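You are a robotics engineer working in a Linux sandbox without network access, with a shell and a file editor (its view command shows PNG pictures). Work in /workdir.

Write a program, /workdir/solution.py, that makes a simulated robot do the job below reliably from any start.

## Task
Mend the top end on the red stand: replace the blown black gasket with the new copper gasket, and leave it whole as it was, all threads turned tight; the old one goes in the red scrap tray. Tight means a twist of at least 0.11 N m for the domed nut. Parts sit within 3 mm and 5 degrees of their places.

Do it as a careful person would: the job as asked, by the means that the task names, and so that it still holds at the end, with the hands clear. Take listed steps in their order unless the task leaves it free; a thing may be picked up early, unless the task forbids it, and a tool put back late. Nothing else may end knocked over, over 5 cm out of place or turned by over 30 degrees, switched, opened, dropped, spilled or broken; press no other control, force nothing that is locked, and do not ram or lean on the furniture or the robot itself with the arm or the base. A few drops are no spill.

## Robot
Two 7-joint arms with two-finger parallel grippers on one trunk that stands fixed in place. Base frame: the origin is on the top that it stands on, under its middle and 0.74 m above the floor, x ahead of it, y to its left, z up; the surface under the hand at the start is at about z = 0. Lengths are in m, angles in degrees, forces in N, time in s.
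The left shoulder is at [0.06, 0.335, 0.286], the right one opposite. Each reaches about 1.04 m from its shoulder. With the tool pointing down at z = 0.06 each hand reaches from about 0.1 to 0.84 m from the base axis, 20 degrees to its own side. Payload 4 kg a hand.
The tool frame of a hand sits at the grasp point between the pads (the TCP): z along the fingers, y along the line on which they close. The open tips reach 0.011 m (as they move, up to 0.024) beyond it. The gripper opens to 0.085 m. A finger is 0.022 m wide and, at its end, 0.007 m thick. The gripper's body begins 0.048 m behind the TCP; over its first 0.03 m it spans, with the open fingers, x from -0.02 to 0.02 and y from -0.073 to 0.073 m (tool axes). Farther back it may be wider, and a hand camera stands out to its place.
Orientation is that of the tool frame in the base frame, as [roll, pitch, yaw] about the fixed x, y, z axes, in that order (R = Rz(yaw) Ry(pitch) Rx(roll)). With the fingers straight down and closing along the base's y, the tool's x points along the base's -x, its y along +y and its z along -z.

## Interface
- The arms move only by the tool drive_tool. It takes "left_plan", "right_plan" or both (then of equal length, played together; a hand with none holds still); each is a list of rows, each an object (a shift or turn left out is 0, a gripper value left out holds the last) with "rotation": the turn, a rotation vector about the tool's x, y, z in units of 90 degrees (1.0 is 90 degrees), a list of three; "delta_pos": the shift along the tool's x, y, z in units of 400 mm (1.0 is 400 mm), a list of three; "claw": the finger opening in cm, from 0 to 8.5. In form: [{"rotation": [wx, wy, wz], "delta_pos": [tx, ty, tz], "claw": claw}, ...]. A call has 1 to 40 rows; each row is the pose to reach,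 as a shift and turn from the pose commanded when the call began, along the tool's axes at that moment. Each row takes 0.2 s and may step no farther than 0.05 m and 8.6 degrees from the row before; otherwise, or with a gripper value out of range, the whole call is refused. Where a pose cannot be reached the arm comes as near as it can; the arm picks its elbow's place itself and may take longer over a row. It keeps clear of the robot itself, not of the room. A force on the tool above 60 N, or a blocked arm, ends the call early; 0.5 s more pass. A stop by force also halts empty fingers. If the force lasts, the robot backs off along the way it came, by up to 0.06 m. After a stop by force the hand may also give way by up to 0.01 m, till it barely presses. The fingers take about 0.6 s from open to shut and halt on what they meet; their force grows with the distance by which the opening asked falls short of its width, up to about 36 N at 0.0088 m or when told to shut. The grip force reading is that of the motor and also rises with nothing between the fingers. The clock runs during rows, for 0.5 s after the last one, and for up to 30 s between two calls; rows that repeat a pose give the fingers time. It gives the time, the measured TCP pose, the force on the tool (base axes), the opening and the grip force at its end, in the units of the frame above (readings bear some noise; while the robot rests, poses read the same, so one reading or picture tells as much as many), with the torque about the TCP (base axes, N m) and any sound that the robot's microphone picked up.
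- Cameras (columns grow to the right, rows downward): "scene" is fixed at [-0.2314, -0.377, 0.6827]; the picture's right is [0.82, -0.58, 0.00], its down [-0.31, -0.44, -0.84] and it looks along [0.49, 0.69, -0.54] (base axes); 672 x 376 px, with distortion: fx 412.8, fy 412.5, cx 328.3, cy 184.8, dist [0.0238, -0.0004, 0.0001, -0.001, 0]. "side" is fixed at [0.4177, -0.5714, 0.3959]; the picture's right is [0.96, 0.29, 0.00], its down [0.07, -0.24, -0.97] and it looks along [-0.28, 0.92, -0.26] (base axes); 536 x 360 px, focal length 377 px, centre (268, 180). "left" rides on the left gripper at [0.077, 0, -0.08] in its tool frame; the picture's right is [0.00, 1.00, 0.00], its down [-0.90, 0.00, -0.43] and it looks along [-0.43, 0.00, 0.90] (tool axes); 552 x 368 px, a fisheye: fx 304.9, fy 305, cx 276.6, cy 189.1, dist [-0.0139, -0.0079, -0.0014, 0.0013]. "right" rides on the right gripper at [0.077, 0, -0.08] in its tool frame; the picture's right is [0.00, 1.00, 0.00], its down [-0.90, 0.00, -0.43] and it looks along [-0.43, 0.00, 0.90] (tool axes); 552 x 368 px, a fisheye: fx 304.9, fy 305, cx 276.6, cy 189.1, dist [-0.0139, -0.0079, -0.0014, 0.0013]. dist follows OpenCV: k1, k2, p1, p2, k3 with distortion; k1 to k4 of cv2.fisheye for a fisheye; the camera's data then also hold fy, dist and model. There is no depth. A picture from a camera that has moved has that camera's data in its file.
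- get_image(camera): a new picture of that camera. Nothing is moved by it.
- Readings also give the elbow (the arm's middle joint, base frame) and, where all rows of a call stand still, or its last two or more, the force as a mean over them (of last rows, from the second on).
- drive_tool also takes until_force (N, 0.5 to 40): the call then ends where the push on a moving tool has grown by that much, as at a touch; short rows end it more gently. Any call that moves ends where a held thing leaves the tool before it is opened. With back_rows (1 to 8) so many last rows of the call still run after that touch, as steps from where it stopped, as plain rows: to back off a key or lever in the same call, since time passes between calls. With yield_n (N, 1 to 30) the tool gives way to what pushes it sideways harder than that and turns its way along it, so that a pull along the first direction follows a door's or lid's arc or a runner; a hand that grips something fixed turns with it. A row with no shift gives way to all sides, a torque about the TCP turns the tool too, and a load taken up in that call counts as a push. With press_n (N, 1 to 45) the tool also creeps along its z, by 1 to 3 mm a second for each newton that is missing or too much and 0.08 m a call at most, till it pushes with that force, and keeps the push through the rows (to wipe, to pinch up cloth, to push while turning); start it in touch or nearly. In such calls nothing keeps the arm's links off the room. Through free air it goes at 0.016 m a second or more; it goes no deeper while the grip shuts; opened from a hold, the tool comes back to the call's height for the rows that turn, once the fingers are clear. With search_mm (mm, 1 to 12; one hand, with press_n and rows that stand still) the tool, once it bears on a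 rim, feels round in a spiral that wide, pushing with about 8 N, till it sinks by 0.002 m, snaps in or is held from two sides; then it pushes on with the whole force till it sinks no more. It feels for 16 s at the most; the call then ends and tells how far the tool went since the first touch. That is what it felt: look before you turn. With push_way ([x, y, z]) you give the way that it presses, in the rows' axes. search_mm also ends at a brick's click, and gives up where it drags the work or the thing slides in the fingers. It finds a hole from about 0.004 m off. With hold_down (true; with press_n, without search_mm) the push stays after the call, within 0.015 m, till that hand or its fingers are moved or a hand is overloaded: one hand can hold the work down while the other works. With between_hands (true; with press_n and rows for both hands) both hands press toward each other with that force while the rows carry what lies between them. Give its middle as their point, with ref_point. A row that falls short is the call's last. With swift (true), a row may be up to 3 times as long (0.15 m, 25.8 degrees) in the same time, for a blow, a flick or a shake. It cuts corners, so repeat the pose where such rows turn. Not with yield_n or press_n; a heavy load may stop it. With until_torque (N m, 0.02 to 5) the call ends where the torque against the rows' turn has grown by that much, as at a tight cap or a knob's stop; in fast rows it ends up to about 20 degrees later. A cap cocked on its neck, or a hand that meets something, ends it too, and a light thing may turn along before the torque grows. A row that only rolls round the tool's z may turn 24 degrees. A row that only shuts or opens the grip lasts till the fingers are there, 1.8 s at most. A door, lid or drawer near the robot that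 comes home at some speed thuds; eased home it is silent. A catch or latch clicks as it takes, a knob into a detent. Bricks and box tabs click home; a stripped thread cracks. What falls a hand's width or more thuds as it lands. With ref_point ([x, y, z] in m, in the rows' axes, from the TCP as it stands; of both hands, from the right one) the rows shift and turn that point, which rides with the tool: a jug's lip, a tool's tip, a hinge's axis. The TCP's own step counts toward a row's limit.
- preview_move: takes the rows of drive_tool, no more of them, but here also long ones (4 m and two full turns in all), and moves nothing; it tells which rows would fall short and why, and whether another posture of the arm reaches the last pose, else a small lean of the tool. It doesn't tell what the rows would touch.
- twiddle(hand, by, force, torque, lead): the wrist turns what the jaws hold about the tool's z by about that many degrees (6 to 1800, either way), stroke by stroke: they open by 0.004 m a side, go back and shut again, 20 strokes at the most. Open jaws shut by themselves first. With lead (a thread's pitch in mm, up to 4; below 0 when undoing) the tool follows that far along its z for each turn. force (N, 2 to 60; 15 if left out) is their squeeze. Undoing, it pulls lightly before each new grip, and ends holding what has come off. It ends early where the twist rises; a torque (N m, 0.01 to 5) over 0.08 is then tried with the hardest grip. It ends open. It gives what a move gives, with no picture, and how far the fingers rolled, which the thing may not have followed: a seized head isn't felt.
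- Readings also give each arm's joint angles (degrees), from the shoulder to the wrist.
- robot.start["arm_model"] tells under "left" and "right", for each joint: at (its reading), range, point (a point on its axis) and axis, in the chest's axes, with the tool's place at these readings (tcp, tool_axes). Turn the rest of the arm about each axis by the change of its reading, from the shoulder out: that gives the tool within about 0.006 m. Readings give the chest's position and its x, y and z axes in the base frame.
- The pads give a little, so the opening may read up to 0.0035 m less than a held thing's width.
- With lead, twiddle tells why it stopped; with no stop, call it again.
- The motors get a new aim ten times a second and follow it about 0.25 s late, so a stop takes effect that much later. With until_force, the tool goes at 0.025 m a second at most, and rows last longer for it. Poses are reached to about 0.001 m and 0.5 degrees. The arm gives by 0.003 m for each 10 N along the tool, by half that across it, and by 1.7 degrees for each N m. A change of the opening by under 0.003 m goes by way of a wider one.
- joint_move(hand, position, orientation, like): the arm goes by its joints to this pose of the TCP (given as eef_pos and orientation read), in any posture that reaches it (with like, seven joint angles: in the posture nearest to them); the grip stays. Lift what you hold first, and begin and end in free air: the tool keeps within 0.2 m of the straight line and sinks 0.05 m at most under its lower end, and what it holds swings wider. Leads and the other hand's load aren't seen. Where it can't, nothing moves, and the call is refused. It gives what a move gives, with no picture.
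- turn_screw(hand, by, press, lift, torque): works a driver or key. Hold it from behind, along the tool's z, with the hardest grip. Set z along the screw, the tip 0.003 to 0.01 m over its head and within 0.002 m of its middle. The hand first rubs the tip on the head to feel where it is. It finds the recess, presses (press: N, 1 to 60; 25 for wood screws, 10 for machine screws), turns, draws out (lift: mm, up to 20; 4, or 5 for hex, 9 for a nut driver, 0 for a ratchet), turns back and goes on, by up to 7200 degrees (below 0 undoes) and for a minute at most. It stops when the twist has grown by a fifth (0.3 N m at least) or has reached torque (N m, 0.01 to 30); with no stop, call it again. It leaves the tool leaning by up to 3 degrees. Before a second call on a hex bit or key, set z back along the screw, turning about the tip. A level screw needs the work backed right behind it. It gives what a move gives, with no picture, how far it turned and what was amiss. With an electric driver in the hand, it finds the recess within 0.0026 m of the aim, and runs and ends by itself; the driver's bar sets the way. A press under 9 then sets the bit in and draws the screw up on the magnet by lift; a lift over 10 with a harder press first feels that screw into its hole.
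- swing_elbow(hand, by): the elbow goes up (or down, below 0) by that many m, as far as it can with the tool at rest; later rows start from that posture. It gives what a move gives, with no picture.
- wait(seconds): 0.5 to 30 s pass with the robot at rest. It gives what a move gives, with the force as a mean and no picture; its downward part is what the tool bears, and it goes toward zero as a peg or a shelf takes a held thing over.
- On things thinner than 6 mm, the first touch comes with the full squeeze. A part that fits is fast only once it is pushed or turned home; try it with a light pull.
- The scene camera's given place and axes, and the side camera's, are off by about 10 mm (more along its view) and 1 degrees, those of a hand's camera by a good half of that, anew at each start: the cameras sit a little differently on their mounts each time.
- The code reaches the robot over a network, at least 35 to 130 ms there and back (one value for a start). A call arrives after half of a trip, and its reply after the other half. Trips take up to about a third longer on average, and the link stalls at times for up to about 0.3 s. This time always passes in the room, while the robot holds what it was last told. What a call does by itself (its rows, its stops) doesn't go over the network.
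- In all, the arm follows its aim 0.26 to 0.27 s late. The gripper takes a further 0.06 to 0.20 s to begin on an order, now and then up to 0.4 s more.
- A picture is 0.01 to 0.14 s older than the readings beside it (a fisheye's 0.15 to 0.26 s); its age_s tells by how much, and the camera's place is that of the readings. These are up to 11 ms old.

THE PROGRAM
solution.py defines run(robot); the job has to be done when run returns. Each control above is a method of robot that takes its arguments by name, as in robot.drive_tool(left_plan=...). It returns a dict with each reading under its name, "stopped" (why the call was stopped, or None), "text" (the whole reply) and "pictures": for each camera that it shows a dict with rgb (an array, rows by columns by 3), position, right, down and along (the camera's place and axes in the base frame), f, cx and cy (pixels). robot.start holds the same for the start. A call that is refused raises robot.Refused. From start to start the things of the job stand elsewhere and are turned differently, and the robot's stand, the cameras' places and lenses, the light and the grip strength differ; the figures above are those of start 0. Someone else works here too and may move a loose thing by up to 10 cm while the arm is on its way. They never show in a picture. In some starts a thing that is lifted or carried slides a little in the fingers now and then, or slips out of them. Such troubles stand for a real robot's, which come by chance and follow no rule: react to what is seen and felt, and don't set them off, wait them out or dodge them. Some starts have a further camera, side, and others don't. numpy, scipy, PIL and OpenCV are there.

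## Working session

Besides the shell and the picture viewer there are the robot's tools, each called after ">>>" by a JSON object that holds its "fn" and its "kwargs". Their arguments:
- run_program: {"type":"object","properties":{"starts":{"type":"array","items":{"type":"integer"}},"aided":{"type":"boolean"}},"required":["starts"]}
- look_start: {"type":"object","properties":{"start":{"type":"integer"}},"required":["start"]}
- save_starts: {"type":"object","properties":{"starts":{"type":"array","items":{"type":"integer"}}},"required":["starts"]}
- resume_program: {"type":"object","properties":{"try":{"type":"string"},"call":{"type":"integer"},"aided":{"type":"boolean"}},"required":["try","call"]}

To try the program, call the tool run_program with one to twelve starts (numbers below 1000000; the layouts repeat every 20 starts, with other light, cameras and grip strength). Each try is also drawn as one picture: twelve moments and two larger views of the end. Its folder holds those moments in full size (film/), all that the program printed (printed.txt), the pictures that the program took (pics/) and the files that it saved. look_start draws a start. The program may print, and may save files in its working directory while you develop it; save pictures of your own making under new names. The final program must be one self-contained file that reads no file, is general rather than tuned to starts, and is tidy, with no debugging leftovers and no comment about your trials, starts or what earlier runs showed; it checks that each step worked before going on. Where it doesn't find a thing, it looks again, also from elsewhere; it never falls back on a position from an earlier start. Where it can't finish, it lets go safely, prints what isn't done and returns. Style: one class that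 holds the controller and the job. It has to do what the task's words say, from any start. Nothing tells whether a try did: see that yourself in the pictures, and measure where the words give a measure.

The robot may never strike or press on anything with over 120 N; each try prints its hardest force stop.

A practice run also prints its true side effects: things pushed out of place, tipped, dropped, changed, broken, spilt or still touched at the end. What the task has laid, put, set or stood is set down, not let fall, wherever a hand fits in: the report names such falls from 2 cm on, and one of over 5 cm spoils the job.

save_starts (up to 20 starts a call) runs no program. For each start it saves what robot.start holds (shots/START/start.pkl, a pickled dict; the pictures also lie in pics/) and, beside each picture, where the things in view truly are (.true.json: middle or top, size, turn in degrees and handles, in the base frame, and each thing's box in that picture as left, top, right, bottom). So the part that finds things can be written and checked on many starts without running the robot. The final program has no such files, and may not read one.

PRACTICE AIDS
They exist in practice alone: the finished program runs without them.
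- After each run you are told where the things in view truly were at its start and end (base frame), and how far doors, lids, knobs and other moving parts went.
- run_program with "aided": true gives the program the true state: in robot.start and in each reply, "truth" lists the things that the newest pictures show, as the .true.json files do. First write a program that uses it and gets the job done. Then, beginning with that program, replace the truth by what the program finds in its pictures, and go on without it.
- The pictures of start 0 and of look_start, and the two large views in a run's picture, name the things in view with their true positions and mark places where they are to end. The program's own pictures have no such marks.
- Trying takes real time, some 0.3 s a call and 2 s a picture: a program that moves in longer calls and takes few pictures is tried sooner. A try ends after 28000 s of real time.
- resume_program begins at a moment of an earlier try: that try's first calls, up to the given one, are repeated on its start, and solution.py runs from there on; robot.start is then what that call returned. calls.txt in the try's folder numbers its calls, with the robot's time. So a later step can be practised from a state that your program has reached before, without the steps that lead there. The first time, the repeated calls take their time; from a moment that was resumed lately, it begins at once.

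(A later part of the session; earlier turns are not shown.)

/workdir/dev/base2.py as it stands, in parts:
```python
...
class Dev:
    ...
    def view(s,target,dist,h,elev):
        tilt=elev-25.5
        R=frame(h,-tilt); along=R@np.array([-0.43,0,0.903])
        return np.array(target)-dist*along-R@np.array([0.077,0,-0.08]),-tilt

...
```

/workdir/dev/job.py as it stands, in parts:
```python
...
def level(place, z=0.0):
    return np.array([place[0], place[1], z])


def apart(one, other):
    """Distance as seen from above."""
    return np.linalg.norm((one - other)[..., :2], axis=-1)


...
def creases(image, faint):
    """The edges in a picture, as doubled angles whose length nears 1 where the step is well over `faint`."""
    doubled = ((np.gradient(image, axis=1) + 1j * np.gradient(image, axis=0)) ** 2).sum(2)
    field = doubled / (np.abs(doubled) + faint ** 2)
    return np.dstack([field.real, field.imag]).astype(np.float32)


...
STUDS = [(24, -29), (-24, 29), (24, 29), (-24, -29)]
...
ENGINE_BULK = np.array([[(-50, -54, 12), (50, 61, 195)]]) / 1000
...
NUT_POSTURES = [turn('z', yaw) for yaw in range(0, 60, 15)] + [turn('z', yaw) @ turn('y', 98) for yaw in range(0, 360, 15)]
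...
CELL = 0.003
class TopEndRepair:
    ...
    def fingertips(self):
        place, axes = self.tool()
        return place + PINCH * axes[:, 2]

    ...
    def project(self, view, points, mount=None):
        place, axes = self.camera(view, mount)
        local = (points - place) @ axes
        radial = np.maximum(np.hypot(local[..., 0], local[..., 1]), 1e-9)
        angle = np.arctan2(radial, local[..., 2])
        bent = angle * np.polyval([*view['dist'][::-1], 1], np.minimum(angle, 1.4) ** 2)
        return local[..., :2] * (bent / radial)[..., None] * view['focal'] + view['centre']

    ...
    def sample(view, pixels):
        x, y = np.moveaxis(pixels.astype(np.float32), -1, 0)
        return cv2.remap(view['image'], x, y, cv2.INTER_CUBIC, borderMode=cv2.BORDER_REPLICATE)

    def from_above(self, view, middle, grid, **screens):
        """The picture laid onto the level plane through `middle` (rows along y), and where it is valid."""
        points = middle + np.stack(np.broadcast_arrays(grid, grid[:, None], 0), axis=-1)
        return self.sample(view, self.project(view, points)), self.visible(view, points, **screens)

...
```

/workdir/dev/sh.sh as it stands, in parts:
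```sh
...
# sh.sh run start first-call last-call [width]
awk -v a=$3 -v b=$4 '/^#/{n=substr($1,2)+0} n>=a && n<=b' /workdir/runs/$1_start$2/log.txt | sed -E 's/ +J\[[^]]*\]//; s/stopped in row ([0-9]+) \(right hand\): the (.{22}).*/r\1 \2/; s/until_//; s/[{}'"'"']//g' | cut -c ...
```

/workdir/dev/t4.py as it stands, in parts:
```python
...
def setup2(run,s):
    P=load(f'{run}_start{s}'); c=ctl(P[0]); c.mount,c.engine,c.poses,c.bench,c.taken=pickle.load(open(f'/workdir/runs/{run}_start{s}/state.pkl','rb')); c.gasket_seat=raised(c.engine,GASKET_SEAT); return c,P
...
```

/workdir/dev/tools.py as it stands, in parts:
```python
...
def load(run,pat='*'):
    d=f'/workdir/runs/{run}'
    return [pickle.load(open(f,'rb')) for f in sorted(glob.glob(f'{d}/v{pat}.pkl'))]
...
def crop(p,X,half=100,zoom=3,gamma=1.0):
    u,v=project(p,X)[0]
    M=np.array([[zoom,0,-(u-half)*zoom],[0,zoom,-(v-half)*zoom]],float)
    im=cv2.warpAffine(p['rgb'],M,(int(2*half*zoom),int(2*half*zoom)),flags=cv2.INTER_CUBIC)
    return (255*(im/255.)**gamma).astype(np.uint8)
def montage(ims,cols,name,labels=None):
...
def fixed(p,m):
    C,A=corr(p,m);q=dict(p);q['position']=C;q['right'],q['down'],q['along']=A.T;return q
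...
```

```bash
cd /workdir; for s in 100 103; do echo == $s; grep -v preview runs/020_start$s/log.txt | sed -E 's/ +J\[[^]]*\]//; s/stopped in row ([0-9]+) \(right hand\): the (.{22}).*/r\1 \2/' | awk '/^DROP/{f=1} /^FAIL/{f=0} f' | grep -E '^(  = (see_nut|pinch|set_down|choose|fetch)|DROP|FAIL|TRUTH)|left the|grip<(pinch|fetch)' | sed -E "s/\('new copp[^)]*\), //; s/F\[.*\] o/o/" | cut -c1-130 | head -75; done
```

```text
== 100
DROP [82.7,164.3,240.0]
TRUTH dropped [('domed nu', [0.085, 0.162, 0.009], 0, 112.0, [0.0, 0.018])]
  = set_down(nut 1 dict . 0 2.500) -> False 
  = see_nut([64.1,160.2,0.0] ()) -> [80.3,160.5,0.0]/[180.0,82.0,-0.0] 
#67 178.3 grip<pinch_nut n2 [70.6,160.5,27.1] h-180.0 o14.0 g32.6
  = pinch_nut(([71.4,160.5,27.1] 180.000 -20)) -> True 
  = choose_spot(dict . 50) -> ([23.2,180.2,27.5] 135.000 50) 
  = set_down(nut 1 dict . 50 2.500) -> True 
  = see_nut([14.1,190.4,0.0]) -> [5.8,190.2,0.0]/[0.0,0.0,15.0] 
TRUTH recovered [('domed nu', [0.015, 0.183, 0.007], 99, 36.0, [-0.006, 0.02])]
  = see_nut([5.8,190.2,0.0]) -> [6.0,190.0,0.0]/[0.0,0.0,30.0] 
#108 218.4 grip<fetch_nut n2 [6.0,190.3,27.8] h135.0 o17.0 g33.2
  = see_nut([6.0,190.0,0.0] ()) -> None 
  = see_nut([37.7,205.7,0.0] ()) -> [36.6,201.5,0.0]/[180.0,82.0,150.0] 
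#160 303.0 grip<pinch_nut n2 [31.6,199.4,27.1] h-150.3 o20.9 g32.5
  = pinch_nut(([31.5,198.5,0.0] 210.000 -20)) -> True 
  = choose_spot(dict [270000.0,285000.0,300000.0] -20) -> ([-46.3,240.7,27.5] 270.000 -20) 
  = set_down(nut 1 dict [270000.0,285000.0,300000.0] -20 2.500) -> True 
  = see_nut([-46.5,247.3,0.0]) -> [-44.9,245.9,0.0]/[180.0,82.0,-150.0] 
  = see_nut([-44.9,245.9,0.0] ()) -> [-45.2,246.4,0.0]/[180.0,82.0,-150.0] 
#183 342.1 grip<pinch_nut n2 [-44.9,246.6,25.8] h-180.0 o20.0 g33.2
  = pinch_nut(([-45.2,246.4,0.0] 180.000 0)) -> True 
  = choose_spot(dict [240000.0,255000.0,270000.0] 0) -> ([-10.3,201.7,27.5] 270.000 0) 
#186 345.8 travel<set_down n29 [-32.6,232.4,240.1] h-149.0 o0.0 g26.8  STOP r15 held thing left the to
  = set_down(nut 1 dict [240000.0,255000.0,270000.0] 0 2.500) -> False 
  = see_nut([-32.6,232.5,0.0] ()) -> None 
  = see_nut([-2.3,218.7,0.0] ()) -> [-4.4,219.6,0.0]/[0.0,0.0,0.0] 
#231 420.0 grip<pinch_nut n2 [-10.6,217.7,28.1] h-164.9 o15.6 g32.5
  = pinch_nut(([-10.2,218.0,0.0] 195.000 -20)) -> True 
  = choose_spot(dict . -20) -> ([58.7,162.7,27.5] 180.000 -20) 
  = set_down(nut 1 dict . -20 2.500) -> True 
  = see_nut([64.7,162.2,0.0]) -> [65.5,161.7,0.0]/[0.0,0.0,30.0] 
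  = fetch_nut(nut 1) -> False stud=[208.8,175.8,0.0] low=-76.396 high=223.604 place=[65.5,161.7,0.0] heading=180.000 centred=False
  = see_nut([65.5,161.7,0.0]) -> [65.3,161.7,0.0]/[0.0,0.0,30.0] 
#255 446.8 grip<fetch_nut n2 [65.7,162.0,27.4] h179.7 o14.1 g32.4
  = fetch_nut(nut 1) -> True stud=[208.8,175.8,0.0] low=-76.396 high=223.604 place=[65.3,161.7,0.0] heading=180.000 centred=False
TRUTH fetched [('domed nu', [0.064, 0.162, 0.009], 0, -180.0, [0.0, 0.018])]
  = choose_spot(dict . 0) -> ([64.7,162.7,27.5] 165.000 0) 
DROP [92.4,165.2,240.0]
TRUTH dropped [('domed nu', [0.091, 0.167, 0.009], 0, 125.0, [0.0, 0.018])]
  = set_down(nut 1 dict . 0 2.500) -> False 
  = see_nut([64.0,160.7,0.0] ()) -> None 
  = see_nut([87.7,171.7,0.0] ()) -> [91.4,166.7,0.0]/[0.0,0.0,30.0] 
#333 562.5 grip<pinch_nut n2 [84.2,166.1,27.2] h-179.7 o14.1 g32.8
  = pinch_nut(([85.5,166.7,0.0] 180.000 -20)) -> True 
  = choose_spot(dict . -20) -> ([58.7,162.7,27.5] 180.000 -20) 
  = set_down(nut 1 dict . -20 2.500) -> True 
  = see_nut([64.4,161.2,0.0]) -> [65.8,161.3,0.0]/[0.0,0.0,30.0] 
TRUTH recovered [('domed nu', [0.065, 0.161, 0.009], 0, 119.0, [0.0, 0.018])]
  = see_nut([65.8,161.3,0.0]) -> [66.1,160.3,0.0]/[0.0,0.0,30.0] 
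#355 586.9 grip<fetch_nut n2 [66.1,160.8,27.9] h-179.8 o14.1 g32.4
  = fetch_nut(nut 1) -> True stud=[208.8,175.8,0.0] low=-76.396 high=223.604 place=[66.1,160.3,0.0] heading=180.000 centred=False
TRUTH fetched [('domed nu', [0.065, 0.161, 0.009], 0, 120.0, [0.0, 0.018])]
DROP [66.1,160.3,240.0]
TRUTH dropped [('domed nu', [0.065, 0.161, 0.009], 0, 120.0, [0.0, 0.018])]
  = see_nut([108.0,164.9,0.0] ()) -> None 
  = see_nut([65.7,164.7,0.0] ()) -> [65.5,161.2,0.0]/[0.0,0.0,30.0] 
#405 665.0 grip<pinch_nut n2 [64.9,161.7,25.6] h-179.9 o14.0 g33.0
  = pinch_nut(([65.5,161.2,0.0] 180.000 0)) -> True 
  = choose_spot(dict . 0) -> ([64.7,162.7,27.5] 165.000 0) 
  = set_down(nut 1 dict . 0 2.500) -> True 
  = see_nut([63.5,162.7,0.0]) -> [64.1,161.5,0.0]/[0.0,0.0,15.0] 
TRUTH recovered [('domed nu', [0.064, 0.162, 0.009], 0, 106.0, [0.0, 0.018])]
  = see_nut([64.1,161.5,0.0]) -> [64.3,161.4,0.0]/[0.0,0.0,15.0] 
#430 688.6 grip<fetch_nut n2 [64.0,161.7,27.6] h165.0 o14.2 g32.7
  = fetch_nut(nut 1) -> True stud=[208.8,175.8,0.0] low=-76.396 high=223.604 place=[64.3,161.4,0.0] heading=165.000 centred=False
TRUTH fetched [('domed nu', [0.063, 0.162, 0.009], 0, 105.0, [0.0, 0.018])]
  = choose_spot(dict . 0) -> ([64.7,162.7,27.5] 165.000 0) 
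DROP [153.4,170.7,240.0]
TRUTH dropped [('domed nu', [0.088, 0.214, 0.007], 99, -82.0, [-0.002, 0.017])]
  = set_down(nut 1 dict . 0 2.500) -> False 
  = see_nut([109.1,166.7,0.0] ()) -> None 
  = see_nut([95.7,214.7,0.0] ()) -> [85.9,211.9,0.0]/[180.0,82.0,15.0] 
#492 786.6 grip<pinch_nut n2 [81.8,206.5,27.7] h-135.0 o20.4 g32.6
  = pinch_nut(([81.7,207.6,0.0] 225.000 -20)) -> True 
== 103
DROP [350.1,102.4,240.0]
TRUTH dropped [('domed nu', [0.478, 0.028, 0.007], 99, 22.0, [-0.002, 0.017])]
  = set_down(nut 1 dict . 0 2.500) -> False 
  = see_nut([374.4,118.1,0.0] ()) -> None 
  = see_nut([475.8,34.5,0.0] ()) -> [478.3,28.4,0.0]/[-180.0,82.0,-75.0] 
#95 230.3 grip<pinch_nut n2 [478.8,28.7,30.7] h-180.0 o19.8 g40.3
  = pinch_nut(([478.3,28.4,0.0] 180.000 0)) -> True 
  = choose_spot(dict [105000.0,120000.0,135000.0] 0) -> ([285.8,228.5,27.5] 105.000 0) 
  = set_down(nut 1 dict [105000.0,120000.0,135000.0] 0 2.500) -> True 
  = see_nut([285.6,228.6,0.0]) -> [287.5,229.4,0.0]/[180.0,82.0,-150.0] 
  = see_nut([287.5,229.4,0.0] ()) -> [288.4,229.6,0.0]/[180.0,82.0,-150.0] 
#122 270.4 grip<pinch_nut n2 [287.9,229.3,24.8] h44.9 o16.9 g40.1
  = pinch_nut(([288.4,229.6,0.0] 45.000 0)) -> True 
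  = choose_spot(dict [105000.0,120000.0,135000.0] 0) -> ([285.8,228.5,27.5] 105.000 0) 
  = set_down(nut 1 dict [105000.0,120000.0,135000.0] 0 2.500) -> True 
  = see_nut([285.6,228.4,0.0]) -> [287.5,229.2,0.0]/[-180.0,82.0,-75.0] 
  = see_nut([287.5,229.2,0.0] ()) -> None 
  = see_nut([330.8,280.5,0.0] ()) -> [323.9,286.3,0.0]/[-180.0,82.0,-90.0] 
#176 353.1 grip<pinch_nut n2 [322.9,286.6,25.6] h-180.0 o17.9 g39.3
  = pinch_nut(([323.9,286.3,0.0] 180.000 0)) -> True 
  = choose_spot(dict [240000.0,255000.0,270000.0] 0) -> ([210.8,228.5,27.5] 240.000 0) 
  = set_down(nut 1 dict [240000.0,255000.0,270000.0] 0 2.500) -> True 
  = see_nut([211.6,227.8,0.0]) -> [211.4,231.5,0.0]/[180.0,82.0,-30.0] 
```

```bash
cd /workdir/dev; cp job.py job_v3.py; cat > t18.py <<'EOF'
from t4 import *
import sys
def plain(c, view, before, z, half, **screens):
    grid = np.arange(-half, half+1) * 0.001
    (now, valid), (then, also) = (c.from_above(picture, level(c.engine[0], z), grid, **screens) for picture in (view, before))
    now, then = (np.log(np.maximum(image, 0) + 0.1) for image in (now, then))
    now -= cv2.GaussianBlur(now - then, (0, 0), 12)
    differing = np.maximum(now - cv2.dilate(then, None), cv2.erode(then, None) - now).max(2)
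    differing = np.clip(differing / 0.1 - 0.3, 0, 1) * (valid & also)
    return cv2.GaussianBlur(differing, (0, 0), 5) - 1.5 * cv2.GaussianBlur(differing, (0, 0), 14), valid & also
out={}
for run,s in [('020',s) for s in (100,103,105,106,107,108,111,112,116,117,60,39)]+[('019',107),('019',108)]:
    c,P=setup2(run,s); idx=[i for i,p in enumerate(P) if p['tag']=='suspects.look_from']
    if not idx: print(run,s,set(p['tag'] for p in P)); continue
    O=[view(c,p) for p in P[:6]]
    groups=[]
    for i in idx:
        if groups and i==groups[-1][-1]+1 and len(groups[-1])<6: groups[-1].append(i)
        else: groups.append([i])
    for g in groups[:4]:
        V=[view(c,P[i]) for i in g]; pairs=[]
        for v in V:
            b=min(O,key=lambda o:np.linalg.norm(o['position']-v['position'])); pairs.append((v,b))
        studs=[c.engine[0]+c.engine[1]@(x/1e3,y/1e3,0) for x,y in STUDS]
        nuts={tuple(x['centre']) for v in V for x in v['truth'] if 'domed' in x['name'] and (min(apart(np.array(x['centre']),q) for q in studs)>0.004)}
        out[run,s,g[0]]=dict(nuts=nuts,engine=c.engine,bench=c.bench,low=[plain(c,v,b,0.007,330,bulk=(c.engine,ENGINE_BULK)) for v,b in pairs],top=[plain(c,v,b,0.181,90,**{'top end':(c.engine,[])}) for v,b in pairs])
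        print(run,s,g,nuts,flush=True)
pickle.dump(out,open('/tmp/CH.pkl','wb'))
EOF
time python t18.py
```

```text
020 100 [12, 13, 14, 15, 16, 17] {(0.037, 0.203, 0.007)}
020 100 [22, 23, 24, 25, 26, 27] {(-0.005, 0.22, 0.009)}
020 100 [34, 35, 36, 37, 38, 39] {(0.091, 0.167, 0.009)}
020 100 [47, 48, 49, 50, 51, 52] {(0.065, 0.161, 0.009)}
020 103 [8, 9, 10, 11, 12] {(0.478, 0.028, 0.007)}
020 103 [18, 19, 20, 21, 22] {(0.324, 0.285, 0.007)}
020 105 [8, 9, 10, 11, 12, 13] set()
020 105 [20, 21, 22, 23, 24, 25] set()
020 106 [20, 21, 22, 23, 24, 25] {(-0.251, 0.078, -0.731)}
020 106 [29, 30, 31, 32, 33] {(-0.251, 0.078, -0.731)}
020 107 [16, 17, 18, 19, 20] {(0.474, 0.248, 0.007)}
020 107 [28, 29, 30, 31] {(0.473, 0.193, 0.009)}
020 107 [39, 40, 41, 42, 43, 44] {(0.399, 0.204, 0.009)}
020 108 [8, 9, 10, 11, 12, 13] {(0.192, 0.006, 0.011)}
020 108 [29, 30, 31, 32, 33, 34] {(0.075, 0.172, 0.009)}
020 108 [42, 43, 44, 45, 46, 47] set()
020 108 [57, 58, 59, 60, 61, 62] set()
020 111 [14, 15, 16, 17, 18, 19] {(0.206, 0.143, 0.009)}
020 111 [25, 26, 27, 28, 29, 30] {(0.206, 0.143, 0.009)}
020 112 [8, 9, 10, 11, 12, 13] set()
020 112 [20, 21, 22, 23, 24, 25] set()
020 116 [8, 9, 10, 11, 12, 13] set()
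020 117 [13, 14, 15, 16, 17, 18] {(0.17, 0.089, 0.183)}
020 117 [23, 24, 25, 26, 27, 28] {(0.17, 0.089, 0.183)}
020 117 [33, 34, 35, 36, 37, 38] {(0.17, 0.089, 0.183)}
020 117 [44, 45, 46, 47, 48, 49] {(0.17, 0.089, 0.183)}
020 60 [15, 16, 17, 18, 19, 20] set()
020 60 [28, 29, 30, 31, 32, 33] set()
020 39 [8, 9, 10, 11, 12, 13] {(0.227, 0.083, 0.182)}
020 39 [19, 20, 21, 22, 23, 24] {(0.227, 0.083, 0.182)}
019 107 {'', 'take.see_held', 'look_from.look_from', 'approach'}
019 108 {'', 'look_from.look_from', 'approach'}
real	3m29.499s
user	3m22.044s
sys	0m7.367s
```

```bash
cd /workdir/dev; cat > t19.py <<'EOF'
import pickle,numpy as np,cv2
from scipy import ndimage
from job import *
D=pickle.load(open('/tmp/CH.pkl','rb'))
for key,d in D.items():
    e=d['engine']; nut=np.array(list(d['nuts'])[0]) if d['nuts'] else None
    line=f'{key[1]:>3} {key[2]:>2} '
    for kind,half in (('low',330),('top',90)):
        grid=np.arange(-half,half+1)*0.001; pts=e[0]+np.stack(np.broadcast_arrays(grid,grid[:,None],0),-1)
        A=np.array([p for p,_ in d[kind]]); W=np.array([v for _,v in d[kind]])
        local=np.abs((pts-e[0])@e[1])[...,:2]
        if kind=='low':
            air=ndimage.map_coordinates(d['bench']['air'],((pts-d['bench']['points'][0,0])[...,1::-1]/CELL).transpose(2,0,1),order=1)
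            ok=air>0.004
        else: ok=(local<[0.036,0.042]).all(-1)&(np.linalg.norm(local-[0.024,0.029],axis=-1)>0.011)
        for S in (A.max(0),np.maximum(A,0).sum(0)/(W.sum(0)+1)):
            S=S*ok; pk=np.argwhere((S==ndimage.maximum_filter(S,21))&(S>0.01)); L=sorted([(S[r,c],pts[r,c]) for r,c in pk],key=lambda x:-x[0])
            mine=nut is not None and (nut[2]>0.1)==(kind=='top')
            t=[(v,apart(p,nut)) for v,p in L if mine and apart(p,nut)<0.014]; f=[v for v,p in L if not(mine and apart(p,nut)<0.014)]
            line+=f'| {kind} '+(f'T{t[0][0]:.2f}/{t[0][1]*1e3:2.0f}' if t else '--------')+' F'+','.join(f'{v:.2f}'[1:] for v in f[:3])+' '
    print(line)
EOF
python t19.py
```

```text
100 12 | low T0.37/ 4 F.30,.19,.18 | low T0.23/ 3 F.06,.05,.05 | top -------- F.27,.27,.07 | top -------- F.13,.04,.01 
100 22 | low T0.38/ 4 F.23,.21,.20 | low T0.27/ 3 F.11,.10,.09 | top -------- F.26,.24,.08 | top -------- F.13,.03,.01 
100 34 | low T0.37/ 7 F.21,.17,.17 | low T0.33/ 6 F.11,.09,.08 | top -------- F.28,.08,.06 | top -------- F.14,.01,.01 
100 47 | low T0.41/ 4 F.22,.21,.18 | low T0.30/ 4 F.10,.09,.08 | top -------- F.30,.28,.08 | top -------- F.14,.04,.01 
103  8 | low T0.27/ 7 F.16,.15,.14 | low T0.20/ 7 F.10,.05,.04 | top -------- F.25,.09,.08 | top -------- F.11,.02,.01 
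103 18 | low T0.31/10 F.22,.18,.15 | low T0.22/ 8 F.11,.04,.04 | top -------- F.24,.06,.05 | top -------- F.11,.02,.02 
105  8 | low -------- F.22,.21,.18 | low -------- F.09,.06,.06 | top -------- F.25,.07,.05 | top -------- F.04,.04,.02 
105 20 | low -------- F.28,.24,.21 | low -------- F.12,.07,.06 | top -------- F.26,.10,.09 | top -------- F.05,.04,.02 
106 20 | low -------- F.38,.38,.31 | low -------- F.30,.25,.22 | top -------- F.06,.06,.05 | top -------- F.04,.03,.02 
106 29 | low -------- F.35,.33,.32 | low -------- F.21,.17,.15 | top -------- F.04,.02,.02 | top -------- F.02,.01,.01 
107 16 | low T0.34/ 8 F.20,.17,.17 | low T0.22/ 7 F.07,.07,.06 | top -------- F.29,.22,.09 | top -------- F.09,.03,.01 
107 28 | low T0.25/ 8 F.29,.27,.25 | low T0.16/ 8 F.10,.10,.09 | top -------- F.27,.22,.04 | top -------- F.08,.05,.01 
107 39 | low T0.35/ 2 F.29,.28,.22 | low T0.23/ 1 F.12,.09,.08 | top -------- F.36,.28,.21 | top -------- F.07,.05,.03 
108  8 | low T0.34/ 3 F.30,.25,.23 | low T0.26/ 2 F.24,.19,.12 | top -------- F.25,.12,.07 | top -------- F.06,.06,.02 
108 29 | low T0.47/ 1 F.28,.25,.24 | low T0.32/ 2 F.17,.16,.14 | top -------- F.38,.26,.12 | top -------- F.07,.06,.02 
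108 42 | low -------- F.30,.27,.25 | low -------- F.17,.16,.16 | top -------- F.29,.12,.11 | top -------- F.04,.02,.02 
108 57 | low -------- F.33,.27,.24 | low -------- F.19,.16,.15 | top -------- F.29,.14,.06 | top -------- F.04,.02,.01 
111 14 | low T0.29/ 6 F.29,.18,.18 | low T0.18/ 6 F.06,.05,.05 | top -------- F.32,.15,.13 | top -------- F.10,.02,.02 
111 25 | low T0.29/ 5 F.33,.32,.32 | low T0.19/ 4 F.11,.10,.09 | top -------- F.31,.16,.10 | top -------- F.10,.03,.02 
112  8 | low -------- F.24,.24,.20 | low -------- F.06,.05,.05 | top -------- F.27,.10,.05 | top -------- F.06,.02 
112 20 | low -------- F.19,.15,.15 | low -------- F.06,.04,.03 | top -------- F.27,.26,.09 | top -------- F.05,.05,.02 
116  8 | low -------- F.24,.21,.20 | low -------- F.06,.05,.05 | top -------- F.24,.17,.06 | top -------- F.06,.03 
117 13 | low -------- F.24,.17,.17 | low -------- F.06,.06,.05 | top T0.38/ 1 F.16,.05,.02 | top T0.29/ 3 F.06 
117 23 | low -------- F.31,.27,.27 | low -------- F.13,.08,.08 | top T0.40/ 1 F.14,.04,.03 | top T0.30/ 3 F.05 
117 33 | low -------- F.35,.27,.25 | low -------- F.09,.07,.06 | top T0.39/ 1 F.16,.06,.03 | top T0.30/ 2 F.05 
117 44 | low -------- F.34,.27,.23 | low -------- F.09,.08,.07 | top T0.39/ 1 F.15,.04,.03 | top T0.30/ 3 F.06,.01 
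 60 15 | low -------- F.26,.24,.23 | low -------- F.09,.06,.06 | top -------- F.26,.08,.07 | top -------- F.05,.02,.01 
 60 28 | low -------- F.28,.27,.27 | low -------- F.08,.08,.07 | top -------- F.26,.09,.07 | top -------- F.05,.02,.02 
 39  8 | low -------- F.30,.21,.20 | low -------- F.10,.06,.05 | top T0.40/ 5 F.15,.07,.03 | top T0.29/ 1 F.04 
 39 19 | low -------- F.21,.21,.20 | low -------- F.09,.08,.05 | top T0.41/ 5 F.15,.04,.03 | top T0.30/ 1 F.04 
```

```bash
cd /workdir/dev; sed -n 1,16p p4.py | cut -c1-160; grep -n "def \|^[A-Za-z]" mock2.py | cut -c1-150 | head -50
```

```text
import re
s=open('job.py').read()
def rep(a,b,n=1):
    global s
    assert s.count(a)==n,(s.count(a),a); s=s.replace(a,b)
def cut(first,nxt,new):
    global s
    i=s.index(first); j=s.index(nxt,i); s=s[:i]+new+s[j:]

rep('''# Outlines are rows of''','''def creases(image, faint):
    """The edges in a picture, as doubled angles whose length nears 1 where the step is well over `faint`."""
    doubled = ((np.gradient(image, axis=1) + 1j * np.gradient(image, axis=0)) ** 2).sum(2)
    field = doubled / (np.abs(doubled) + faint ** 2)
    return np.dstack([field.real, field.imag]).astype(np.float32)


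1:from t0 import *
2:import os
3:if os.environ.get('SOL'):
5:import random
6:class World:
8:    def __init__(s,n,P,slip=()):
15:    def out(s,stopped=None):
18:    def floor(s,name,p):
21:    def letgo(s):
27:    def claw(s,o):
38:    def drive_tool(s,right_plan,until_force=None,until_torque=None,**kw):
70:    def joint_move(s,**k): json.dumps(k); return s.out()
71:    def preview_move(s,right_plan): assert len(right_plan)<=40; json.dumps(right_plan); return {}
72:    def get_image(s,camera): return {'pictures':{'right':s.pic}}
73:class M(TopEndRepair):
74:    def look(s):
77:    def best_fit(s,v,m,g,free):
80:    def spot(s,v,m,near,r):
83:    def leave_gasket(s): pass
84:    def see_nut(s,v,near,others=()): return ([(level(n["p"]),np.eye(3)) for n in s.world.nuts if n["p"][2]<0.01 and apart(n["p"],near)<0.014]+[None
85:    def changes(s,v,b): return [(0.3,level(n["p"])) for n in s.world.nuts if n["p"][2]<0.01]
86:if __name__=='__main__':
```

```bash
cd /workdir/dev; cat > t20.py <<'EOF'
from t4 import *
c,P=setup2('020',100); ims=[]
for i,p in enumerate(P[:22]):
    if p['tag'].endswith(('still_stands','find_nut')):
        v=view(c,p); N=[x for x in p['truth'] if 'domed' in x['name'] and x['centre'][2]<0.05]
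        print(i,p['tag'],p['right_eef_pos'],p['right_orientation'],[(x['centre'],x['tilt']) for x in N])
        ims.append(crop(fixed(p,c.mount),level(np.array(p['right_eef_pos']),0.008),110,1.6,0.7))
montage(ims,4,'a')
EOF
python t20.py
```

```text
7 recover_nut.find_nut [0.0644, 0.16, 0.0806] [179.9, -0.1, 179.9] [([0.085, 0.162, 0.009], 0)]
8 recover_nut.still_stands [0.015, 0.1904, 0.0802] [180.0, 0.0, 135.0] [([0.015, 0.183, 0.007], 99)]
10 fetch_nut.still_stands [0.0065, 0.1905, 0.0806] [180.0, 0.0, 135.0] [([0.015, 0.183, 0.007], 99)]
11 recover_nut.find_nut [0.0074, 0.1899, 0.0794] [-179.9, 0.5, -165.0] [([0.037, 0.203, 0.007], 99)]
18 recover_nut.find_nut [0.0338, 0.203, 0.0801] [-179.7, 20.2, -149.8] [([0.037, 0.203, 0.007], 99)]
19 recover_nut.still_stands [-0.0461, 0.2476, 0.08] [179.9, -0.3, -89.7] [([-0.045, 0.247, 0.007], 99)]
20 recover_nut.find_nut [-0.0454, 0.2463, 0.0802] [179.8, 0.1, -180.0] [([-0.045, 0.247, 0.007], 99)]
21 recover_nut.find_nut [-0.0326, 0.2327, 0.08] [-179.9, 0.1, -165.2] [([-0.005, 0.22, 0.009], 0)]
```

View /workdir/pics/a.png

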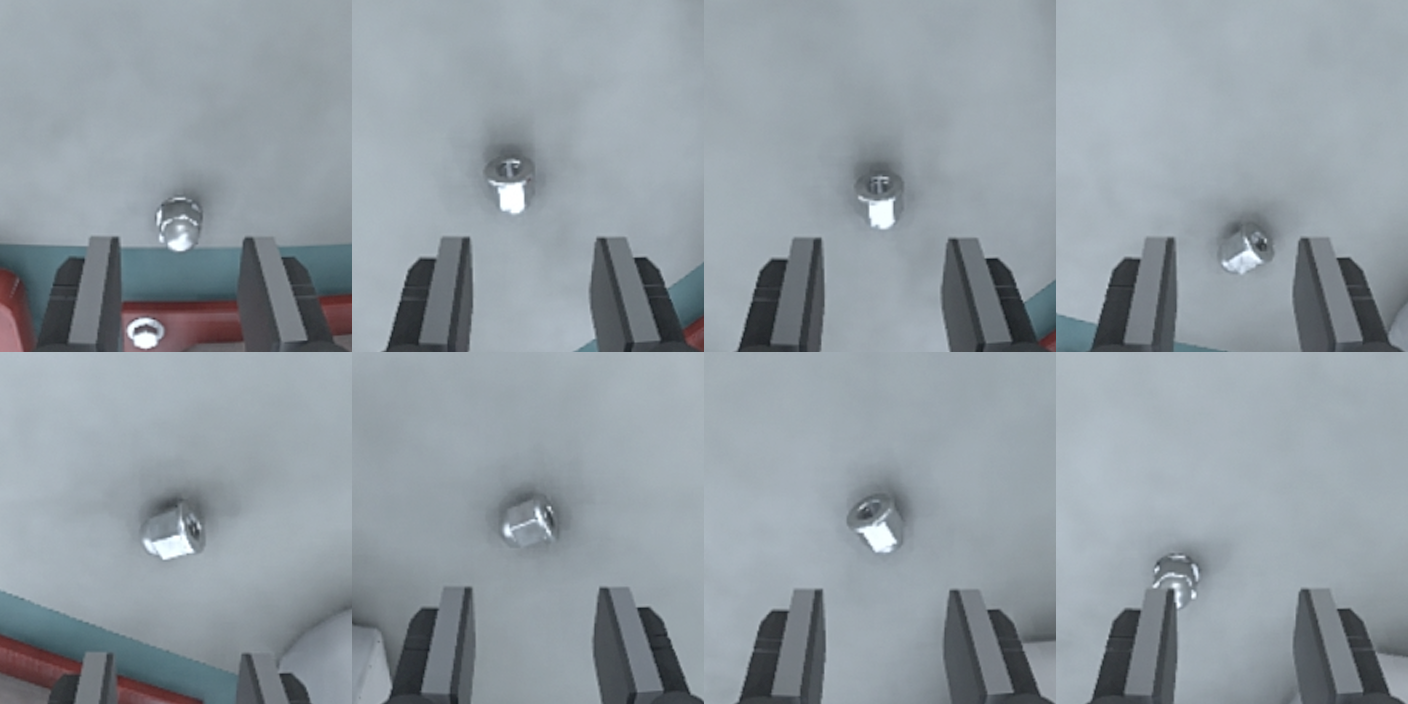

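```bash
cd /workdir/dev; grep -l NV.pkl *.py; cat t16.py | head -40; python - <<'EOF'
import pickle
N=pickle.load(open('/tmp/NV.pkl','rb')); print(len(N), type(N[0]), [type(x) for x in N[0]] if not isinstance(N[0],dict) else N[0].keys())
EOF
```

```text
t13.py
t14.py
t15.py
t16.py
from t4 import *
D=pickle.load(open('/tmp/NV.pkl','rb')); c,P=setup2('019',108); eng={}; np.set_printoptions(suppress=True)
for r,s,*_ in D: eng[r,s]=pickle.load(open(f'/workdir/runs/{r}_start{s}/state.pkl','rb'))[1]
D=[d for k,d in enumerate(D) if d[1] in (60,111,108) or k%6==0]; Q0=dict(Q)
for arg in sys.argv[1:]:
  Q.update(Q0); Q.update({a.split('=')[0]:float(a.split('=')[1]) for a in arg.split(',')}); E=[];L=[];N=[];rng=np.random.default_rng(0)
  for r,s,i,n,a,m,v,h in D:
    c.mount=m; c.engine=eng[r,s]; o=c.see_nut(v,n+[*rng.uniform(-0.008,0.008,2),0]); st,lie=c.dbg[:4].max(),c.dbg[4:].max()
    (E if a is None else L).append([st,st-lie] if a is None else [lie,lie-st])
    q=n+turn('z',h)@[rng.uniform(0.0,0.07),rng.choice([-1,1])*rng.uniform(0.035,0.11),0]; o=c.see_nut(v,q); N.append(c.dbg.max())
  print(arg,*[(np.mean(X,0).round(2),np.sort(X,0)[:2].T.round(2).tolist()) for X in (E,L)],np.sort(N)[::-1][:7].round(2))
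170 <class 'tuple'> [<class 'str'>, <class 'int'>, <class 'int'>, <class 'numpy.ndarray'>, <class 'numpy.float64'>, <class 'numpy.ndarray'>, <class 'dict'>, <class 'numpy.float64'>]
```

```bash
cd /workdir/dev; cat > t21.py <<'EOF'
from t4 import *
D=[]
for s in (100,103,105,106,107,108,111,112,116,117,60,39):
    c,P=setup2('020',s)
    for i,p in enumerate(P):
        if p['tag'].endswith(('still_stands','find_nut')):
            v=view(c,p); tips=c.fingertips()
            N=[x for x in p['truth'] if 'domed' in x['name'] and -0.01<x['centre'][2]<0.05 and apart(np.array(x['centre']),tips)<0.014]
            D.append((s,i,c.mount,c.engine,v,tips,(np.array(N[0]['centre']),N[0]['tilt']) if N else None))
old=pickle.load(open('/tmp/NV.pkl','rb'))
for k,(r,s,i,n,a,m,v,h) in enumerate(old):
    if a is not None or k%4==0: D.append((s,-i,m,pickle.load(open(f'/workdir/runs/{r}_start{s}/state.pkl','rb'))[1],v,n+[0.003,-0.003,0],(n,0 if a is None else 99)))
pickle.dump(D,open('/tmp/NV2.pkl','wb')); print(len(D),sum(d[6] is None for d in D),sum(d[6] is not None and d[6][1]>45 for d in D))
EOF
python t21.py
cat > t22.py <<'EOF'
from t4 import *
D=pickle.load(open('/tmp/NV2.pkl','rb')); c,P=setup2('019',108); np.set_printoptions(suppress=True,linewidth=200)
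def draw(axes, sight, q):
    across = np.arange(-28, 29, dtype=np.float32) / 2
    u, v, w = np.meshgrid(across, across, np.arange(-13, 13, 0.2, dtype=np.float32), sparse=True)
    x, y, z = (a * u + b * v + c * w for a, b, c in np.float32(axes.T @ sight))
    radius, flats = np.hypot(x, y), np.maximum(np.abs(x), 0.5 * np.abs(x) + 0.866 * np.abs(y))
    solid = (z < -7.5) & (radius < 8.5) | (z < 2.2) & (flats < 7) | (np.hypot(radius, z - 3.2) < 5.8)
    solid &= (z > -9)
    bore = solid & (radius < q['r']) & (z < -8)
    if q['mode']==0: solid &= (radius > 3.6) | (z > 1)
    first = solid.argmax(2)
    depth = cv2.GaussianBlur(np.where(solid.any(2), 0.2 * first, 16), (0, 0), 0.6)
    normals = np.dstack([*np.gradient(depth, 0.5)[::-1], -np.ones_like(depth)])
    light = np.maximum(normals @ sight[2] / np.linalg.norm(normals, axis=2), 0) * solid.any(2)
    if q['mode']: light = light - q['dark']*np.take_along_axis(bore, first[...,None], 2)[...,0]
    return cv2.GaussianBlur(light, (0, 0), 1)[..., None]
def see(self, view, near, Qs):
    place, camera = self.camera(view)
    along = level(near, 0.008) - place
    sight = np.array([np.cross(camera[:, 1], along), np.cross(along, np.cross(camera[:, 1], along)), along]).T
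    sight /= np.linalg.norm(sight, axis=0)
    grid = np.arange(-56, 57) * 0.0005
    rays = along + grid[:, None] * sight[:, 0] + grid[:, None, None] * sight[:, 1]
    image = np.log(np.maximum(self.sample(view, self.project(view, place + rays)), 0) + 0.1)
    field = cv2.GaussianBlur(creases(image, 0.08), (0, 0), 1.3)
    disc = np.float32(np.hypot(*np.mgrid[-28:29, -28:29]) < 27)
    strength = np.sqrt(cv2.matchTemplate((field ** 2).sum(2), disc, cv2.TM_CCORR) + 15)
    out=[]
    for q in Qs:
      S=[]
      for axes in NUT_POSTURES:
        stamp = cv2.GaussianBlur(creases(draw(axes, sight, q), 0.09), (0, 0), 1.3) * disc[..., None]
        S.append((cv2.matchTemplate(field, stamp / np.linalg.norm(stamp), cv2.TM_CCORR) / strength).max())
      out.append((max(S[:4]),max(S[4:])))
    return out
Qs=[dict(mode=0,r=3.6),dict(mode=1,r=3.6,dark=0.5),dict(mode=1,r=4.2,dark=0.5)]
R=[]
for s,i,m,e,v,near,T in D:
    c.mount=m; c.engine=e; R.append(see(c,v,near,Qs))
R=np.array(R); kind=np.array([-1 if d[6] is None else int(d[6][1]>45) for d in D]); pickle.dump((R,kind),open('/tmp/R.pkl','wb'))
for k,q in enumerate(Qs):
    r=R[:,k]; print(q); print(' up  margin',np.sort((r[:,0]-r[:,1])[kind==0])[:8].round(2),'score',np.sort(r[kind==0,0])[:6].round(2))
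    print(' lie margin',np.sort((r[:,1]-r[:,0])[kind==1])[:8].round(2),'score',np.sort(r[kind==1,1])[:6].round(2)); print(' none',np.sort(r[kind<0].max(1))[::-1][:10].round(2),[(D[j][0],D[j][1]) for j in np.argsort(-r.max(1)*(kind<0))[:6]])
EOF
time python t22.py
```

```text
270 143 56
{'mode': 0, 'r': 3.6}
 up  margin [0.02 0.02 0.05 0.06 0.08 0.09 0.11 0.11] score [0.37 0.41 0.42 0.46 0.49 0.52]
 lie margin [-0.04  0.01  0.03  0.04  0.04  0.07  0.08  0.09] score [0.48 0.49 0.52 0.53 0.53 0.53]
 none [0.61 0.59 0.59 0.59 0.59 0.59 0.58 0.57 0.57 0.55] [(108, 7), (39, 38), (39, 35), (39, 32), (39, 37), (39, 31)]
{'mode': 1, 'r': 3.6, 'dark': 0.5}
 up  margin [0.01 0.02 0.06 0.06 0.06 0.09 0.1  0.11] score [0.37 0.41 0.42 0.46 0.49 0.52]
 lie margin [-0.04  0.03  0.04  0.04  0.05  0.07  0.08  0.09] score [0.48 0.48 0.52 0.53 0.54 0.54]
 none [0.61 0.59 0.59 0.59 0.59 0.59 0.58 0.57 0.57 0.55] [(108, 7), (39, 38), (39, 35), (39, 32), (39, 37), (39, 31)]
{'mode': 1, 'r': 4.2, 'dark': 0.5}
 up  margin [0.02 0.02 0.05 0.06 0.06 0.09 0.11 0.11] score [0.37 0.41 0.42 0.46 0.49 0.52]
 lie margin [-0.04  0.04  0.04  0.05  0.07  0.07  0.08  0.09] score [0.48 0.48 0.52 0.53 0.54 0.54]
 none [0.61 0.59 0.59 0.59 0.59 0.59 0.58 0.57 0.57 0.55] [(108, 7), (39, 38), (39, 35), (39, 32), (39, 37), (39, 31)]
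real	4m30.232s
user	2m56.900s
sys	1m32.825s
```

```bash
cd /workdir/dev; cat > t23.py <<'EOF'
from t4 import *
D=pickle.load(open('/tmp/NV2.pkl','rb')); R,kind=pickle.load(open('/tmp/R.pkl','rb')); c,P=setup2('019',108)
r=R[:,0]; ims=[];lab=[]; seen=set()
def show(j):
    s,i,m,e,v,near,T=D[j]; c.mount=m; u,w=c.project(v,level(near,0.008)[None])[0]; z=1.75;h=50
    ims.append(cv2.warpAffine(v['rgb'],np.array([[z,0,-(u-h)*z],[0,z,-(w-h)*z]]),(175,175),flags=cv2.INTER_CUBIC)); lab.append(f'{s}/{i} {r[j,0]:.2f} {r[j,1]:.2f}')
for j in np.argsort(-r.max(1)*(kind<0))[:24]: show(j)
for j in [j for j in np.argsort(r[:,0]) if kind[j]==0][:4]: show(j)
for j in [j for j in np.argsort(r[:,0]-r[:,1]) if kind[j]==0][:4]: show(j)
montage(ims,8,'a',lab)
EOF
python t23.py
```

```text
(no output)
```

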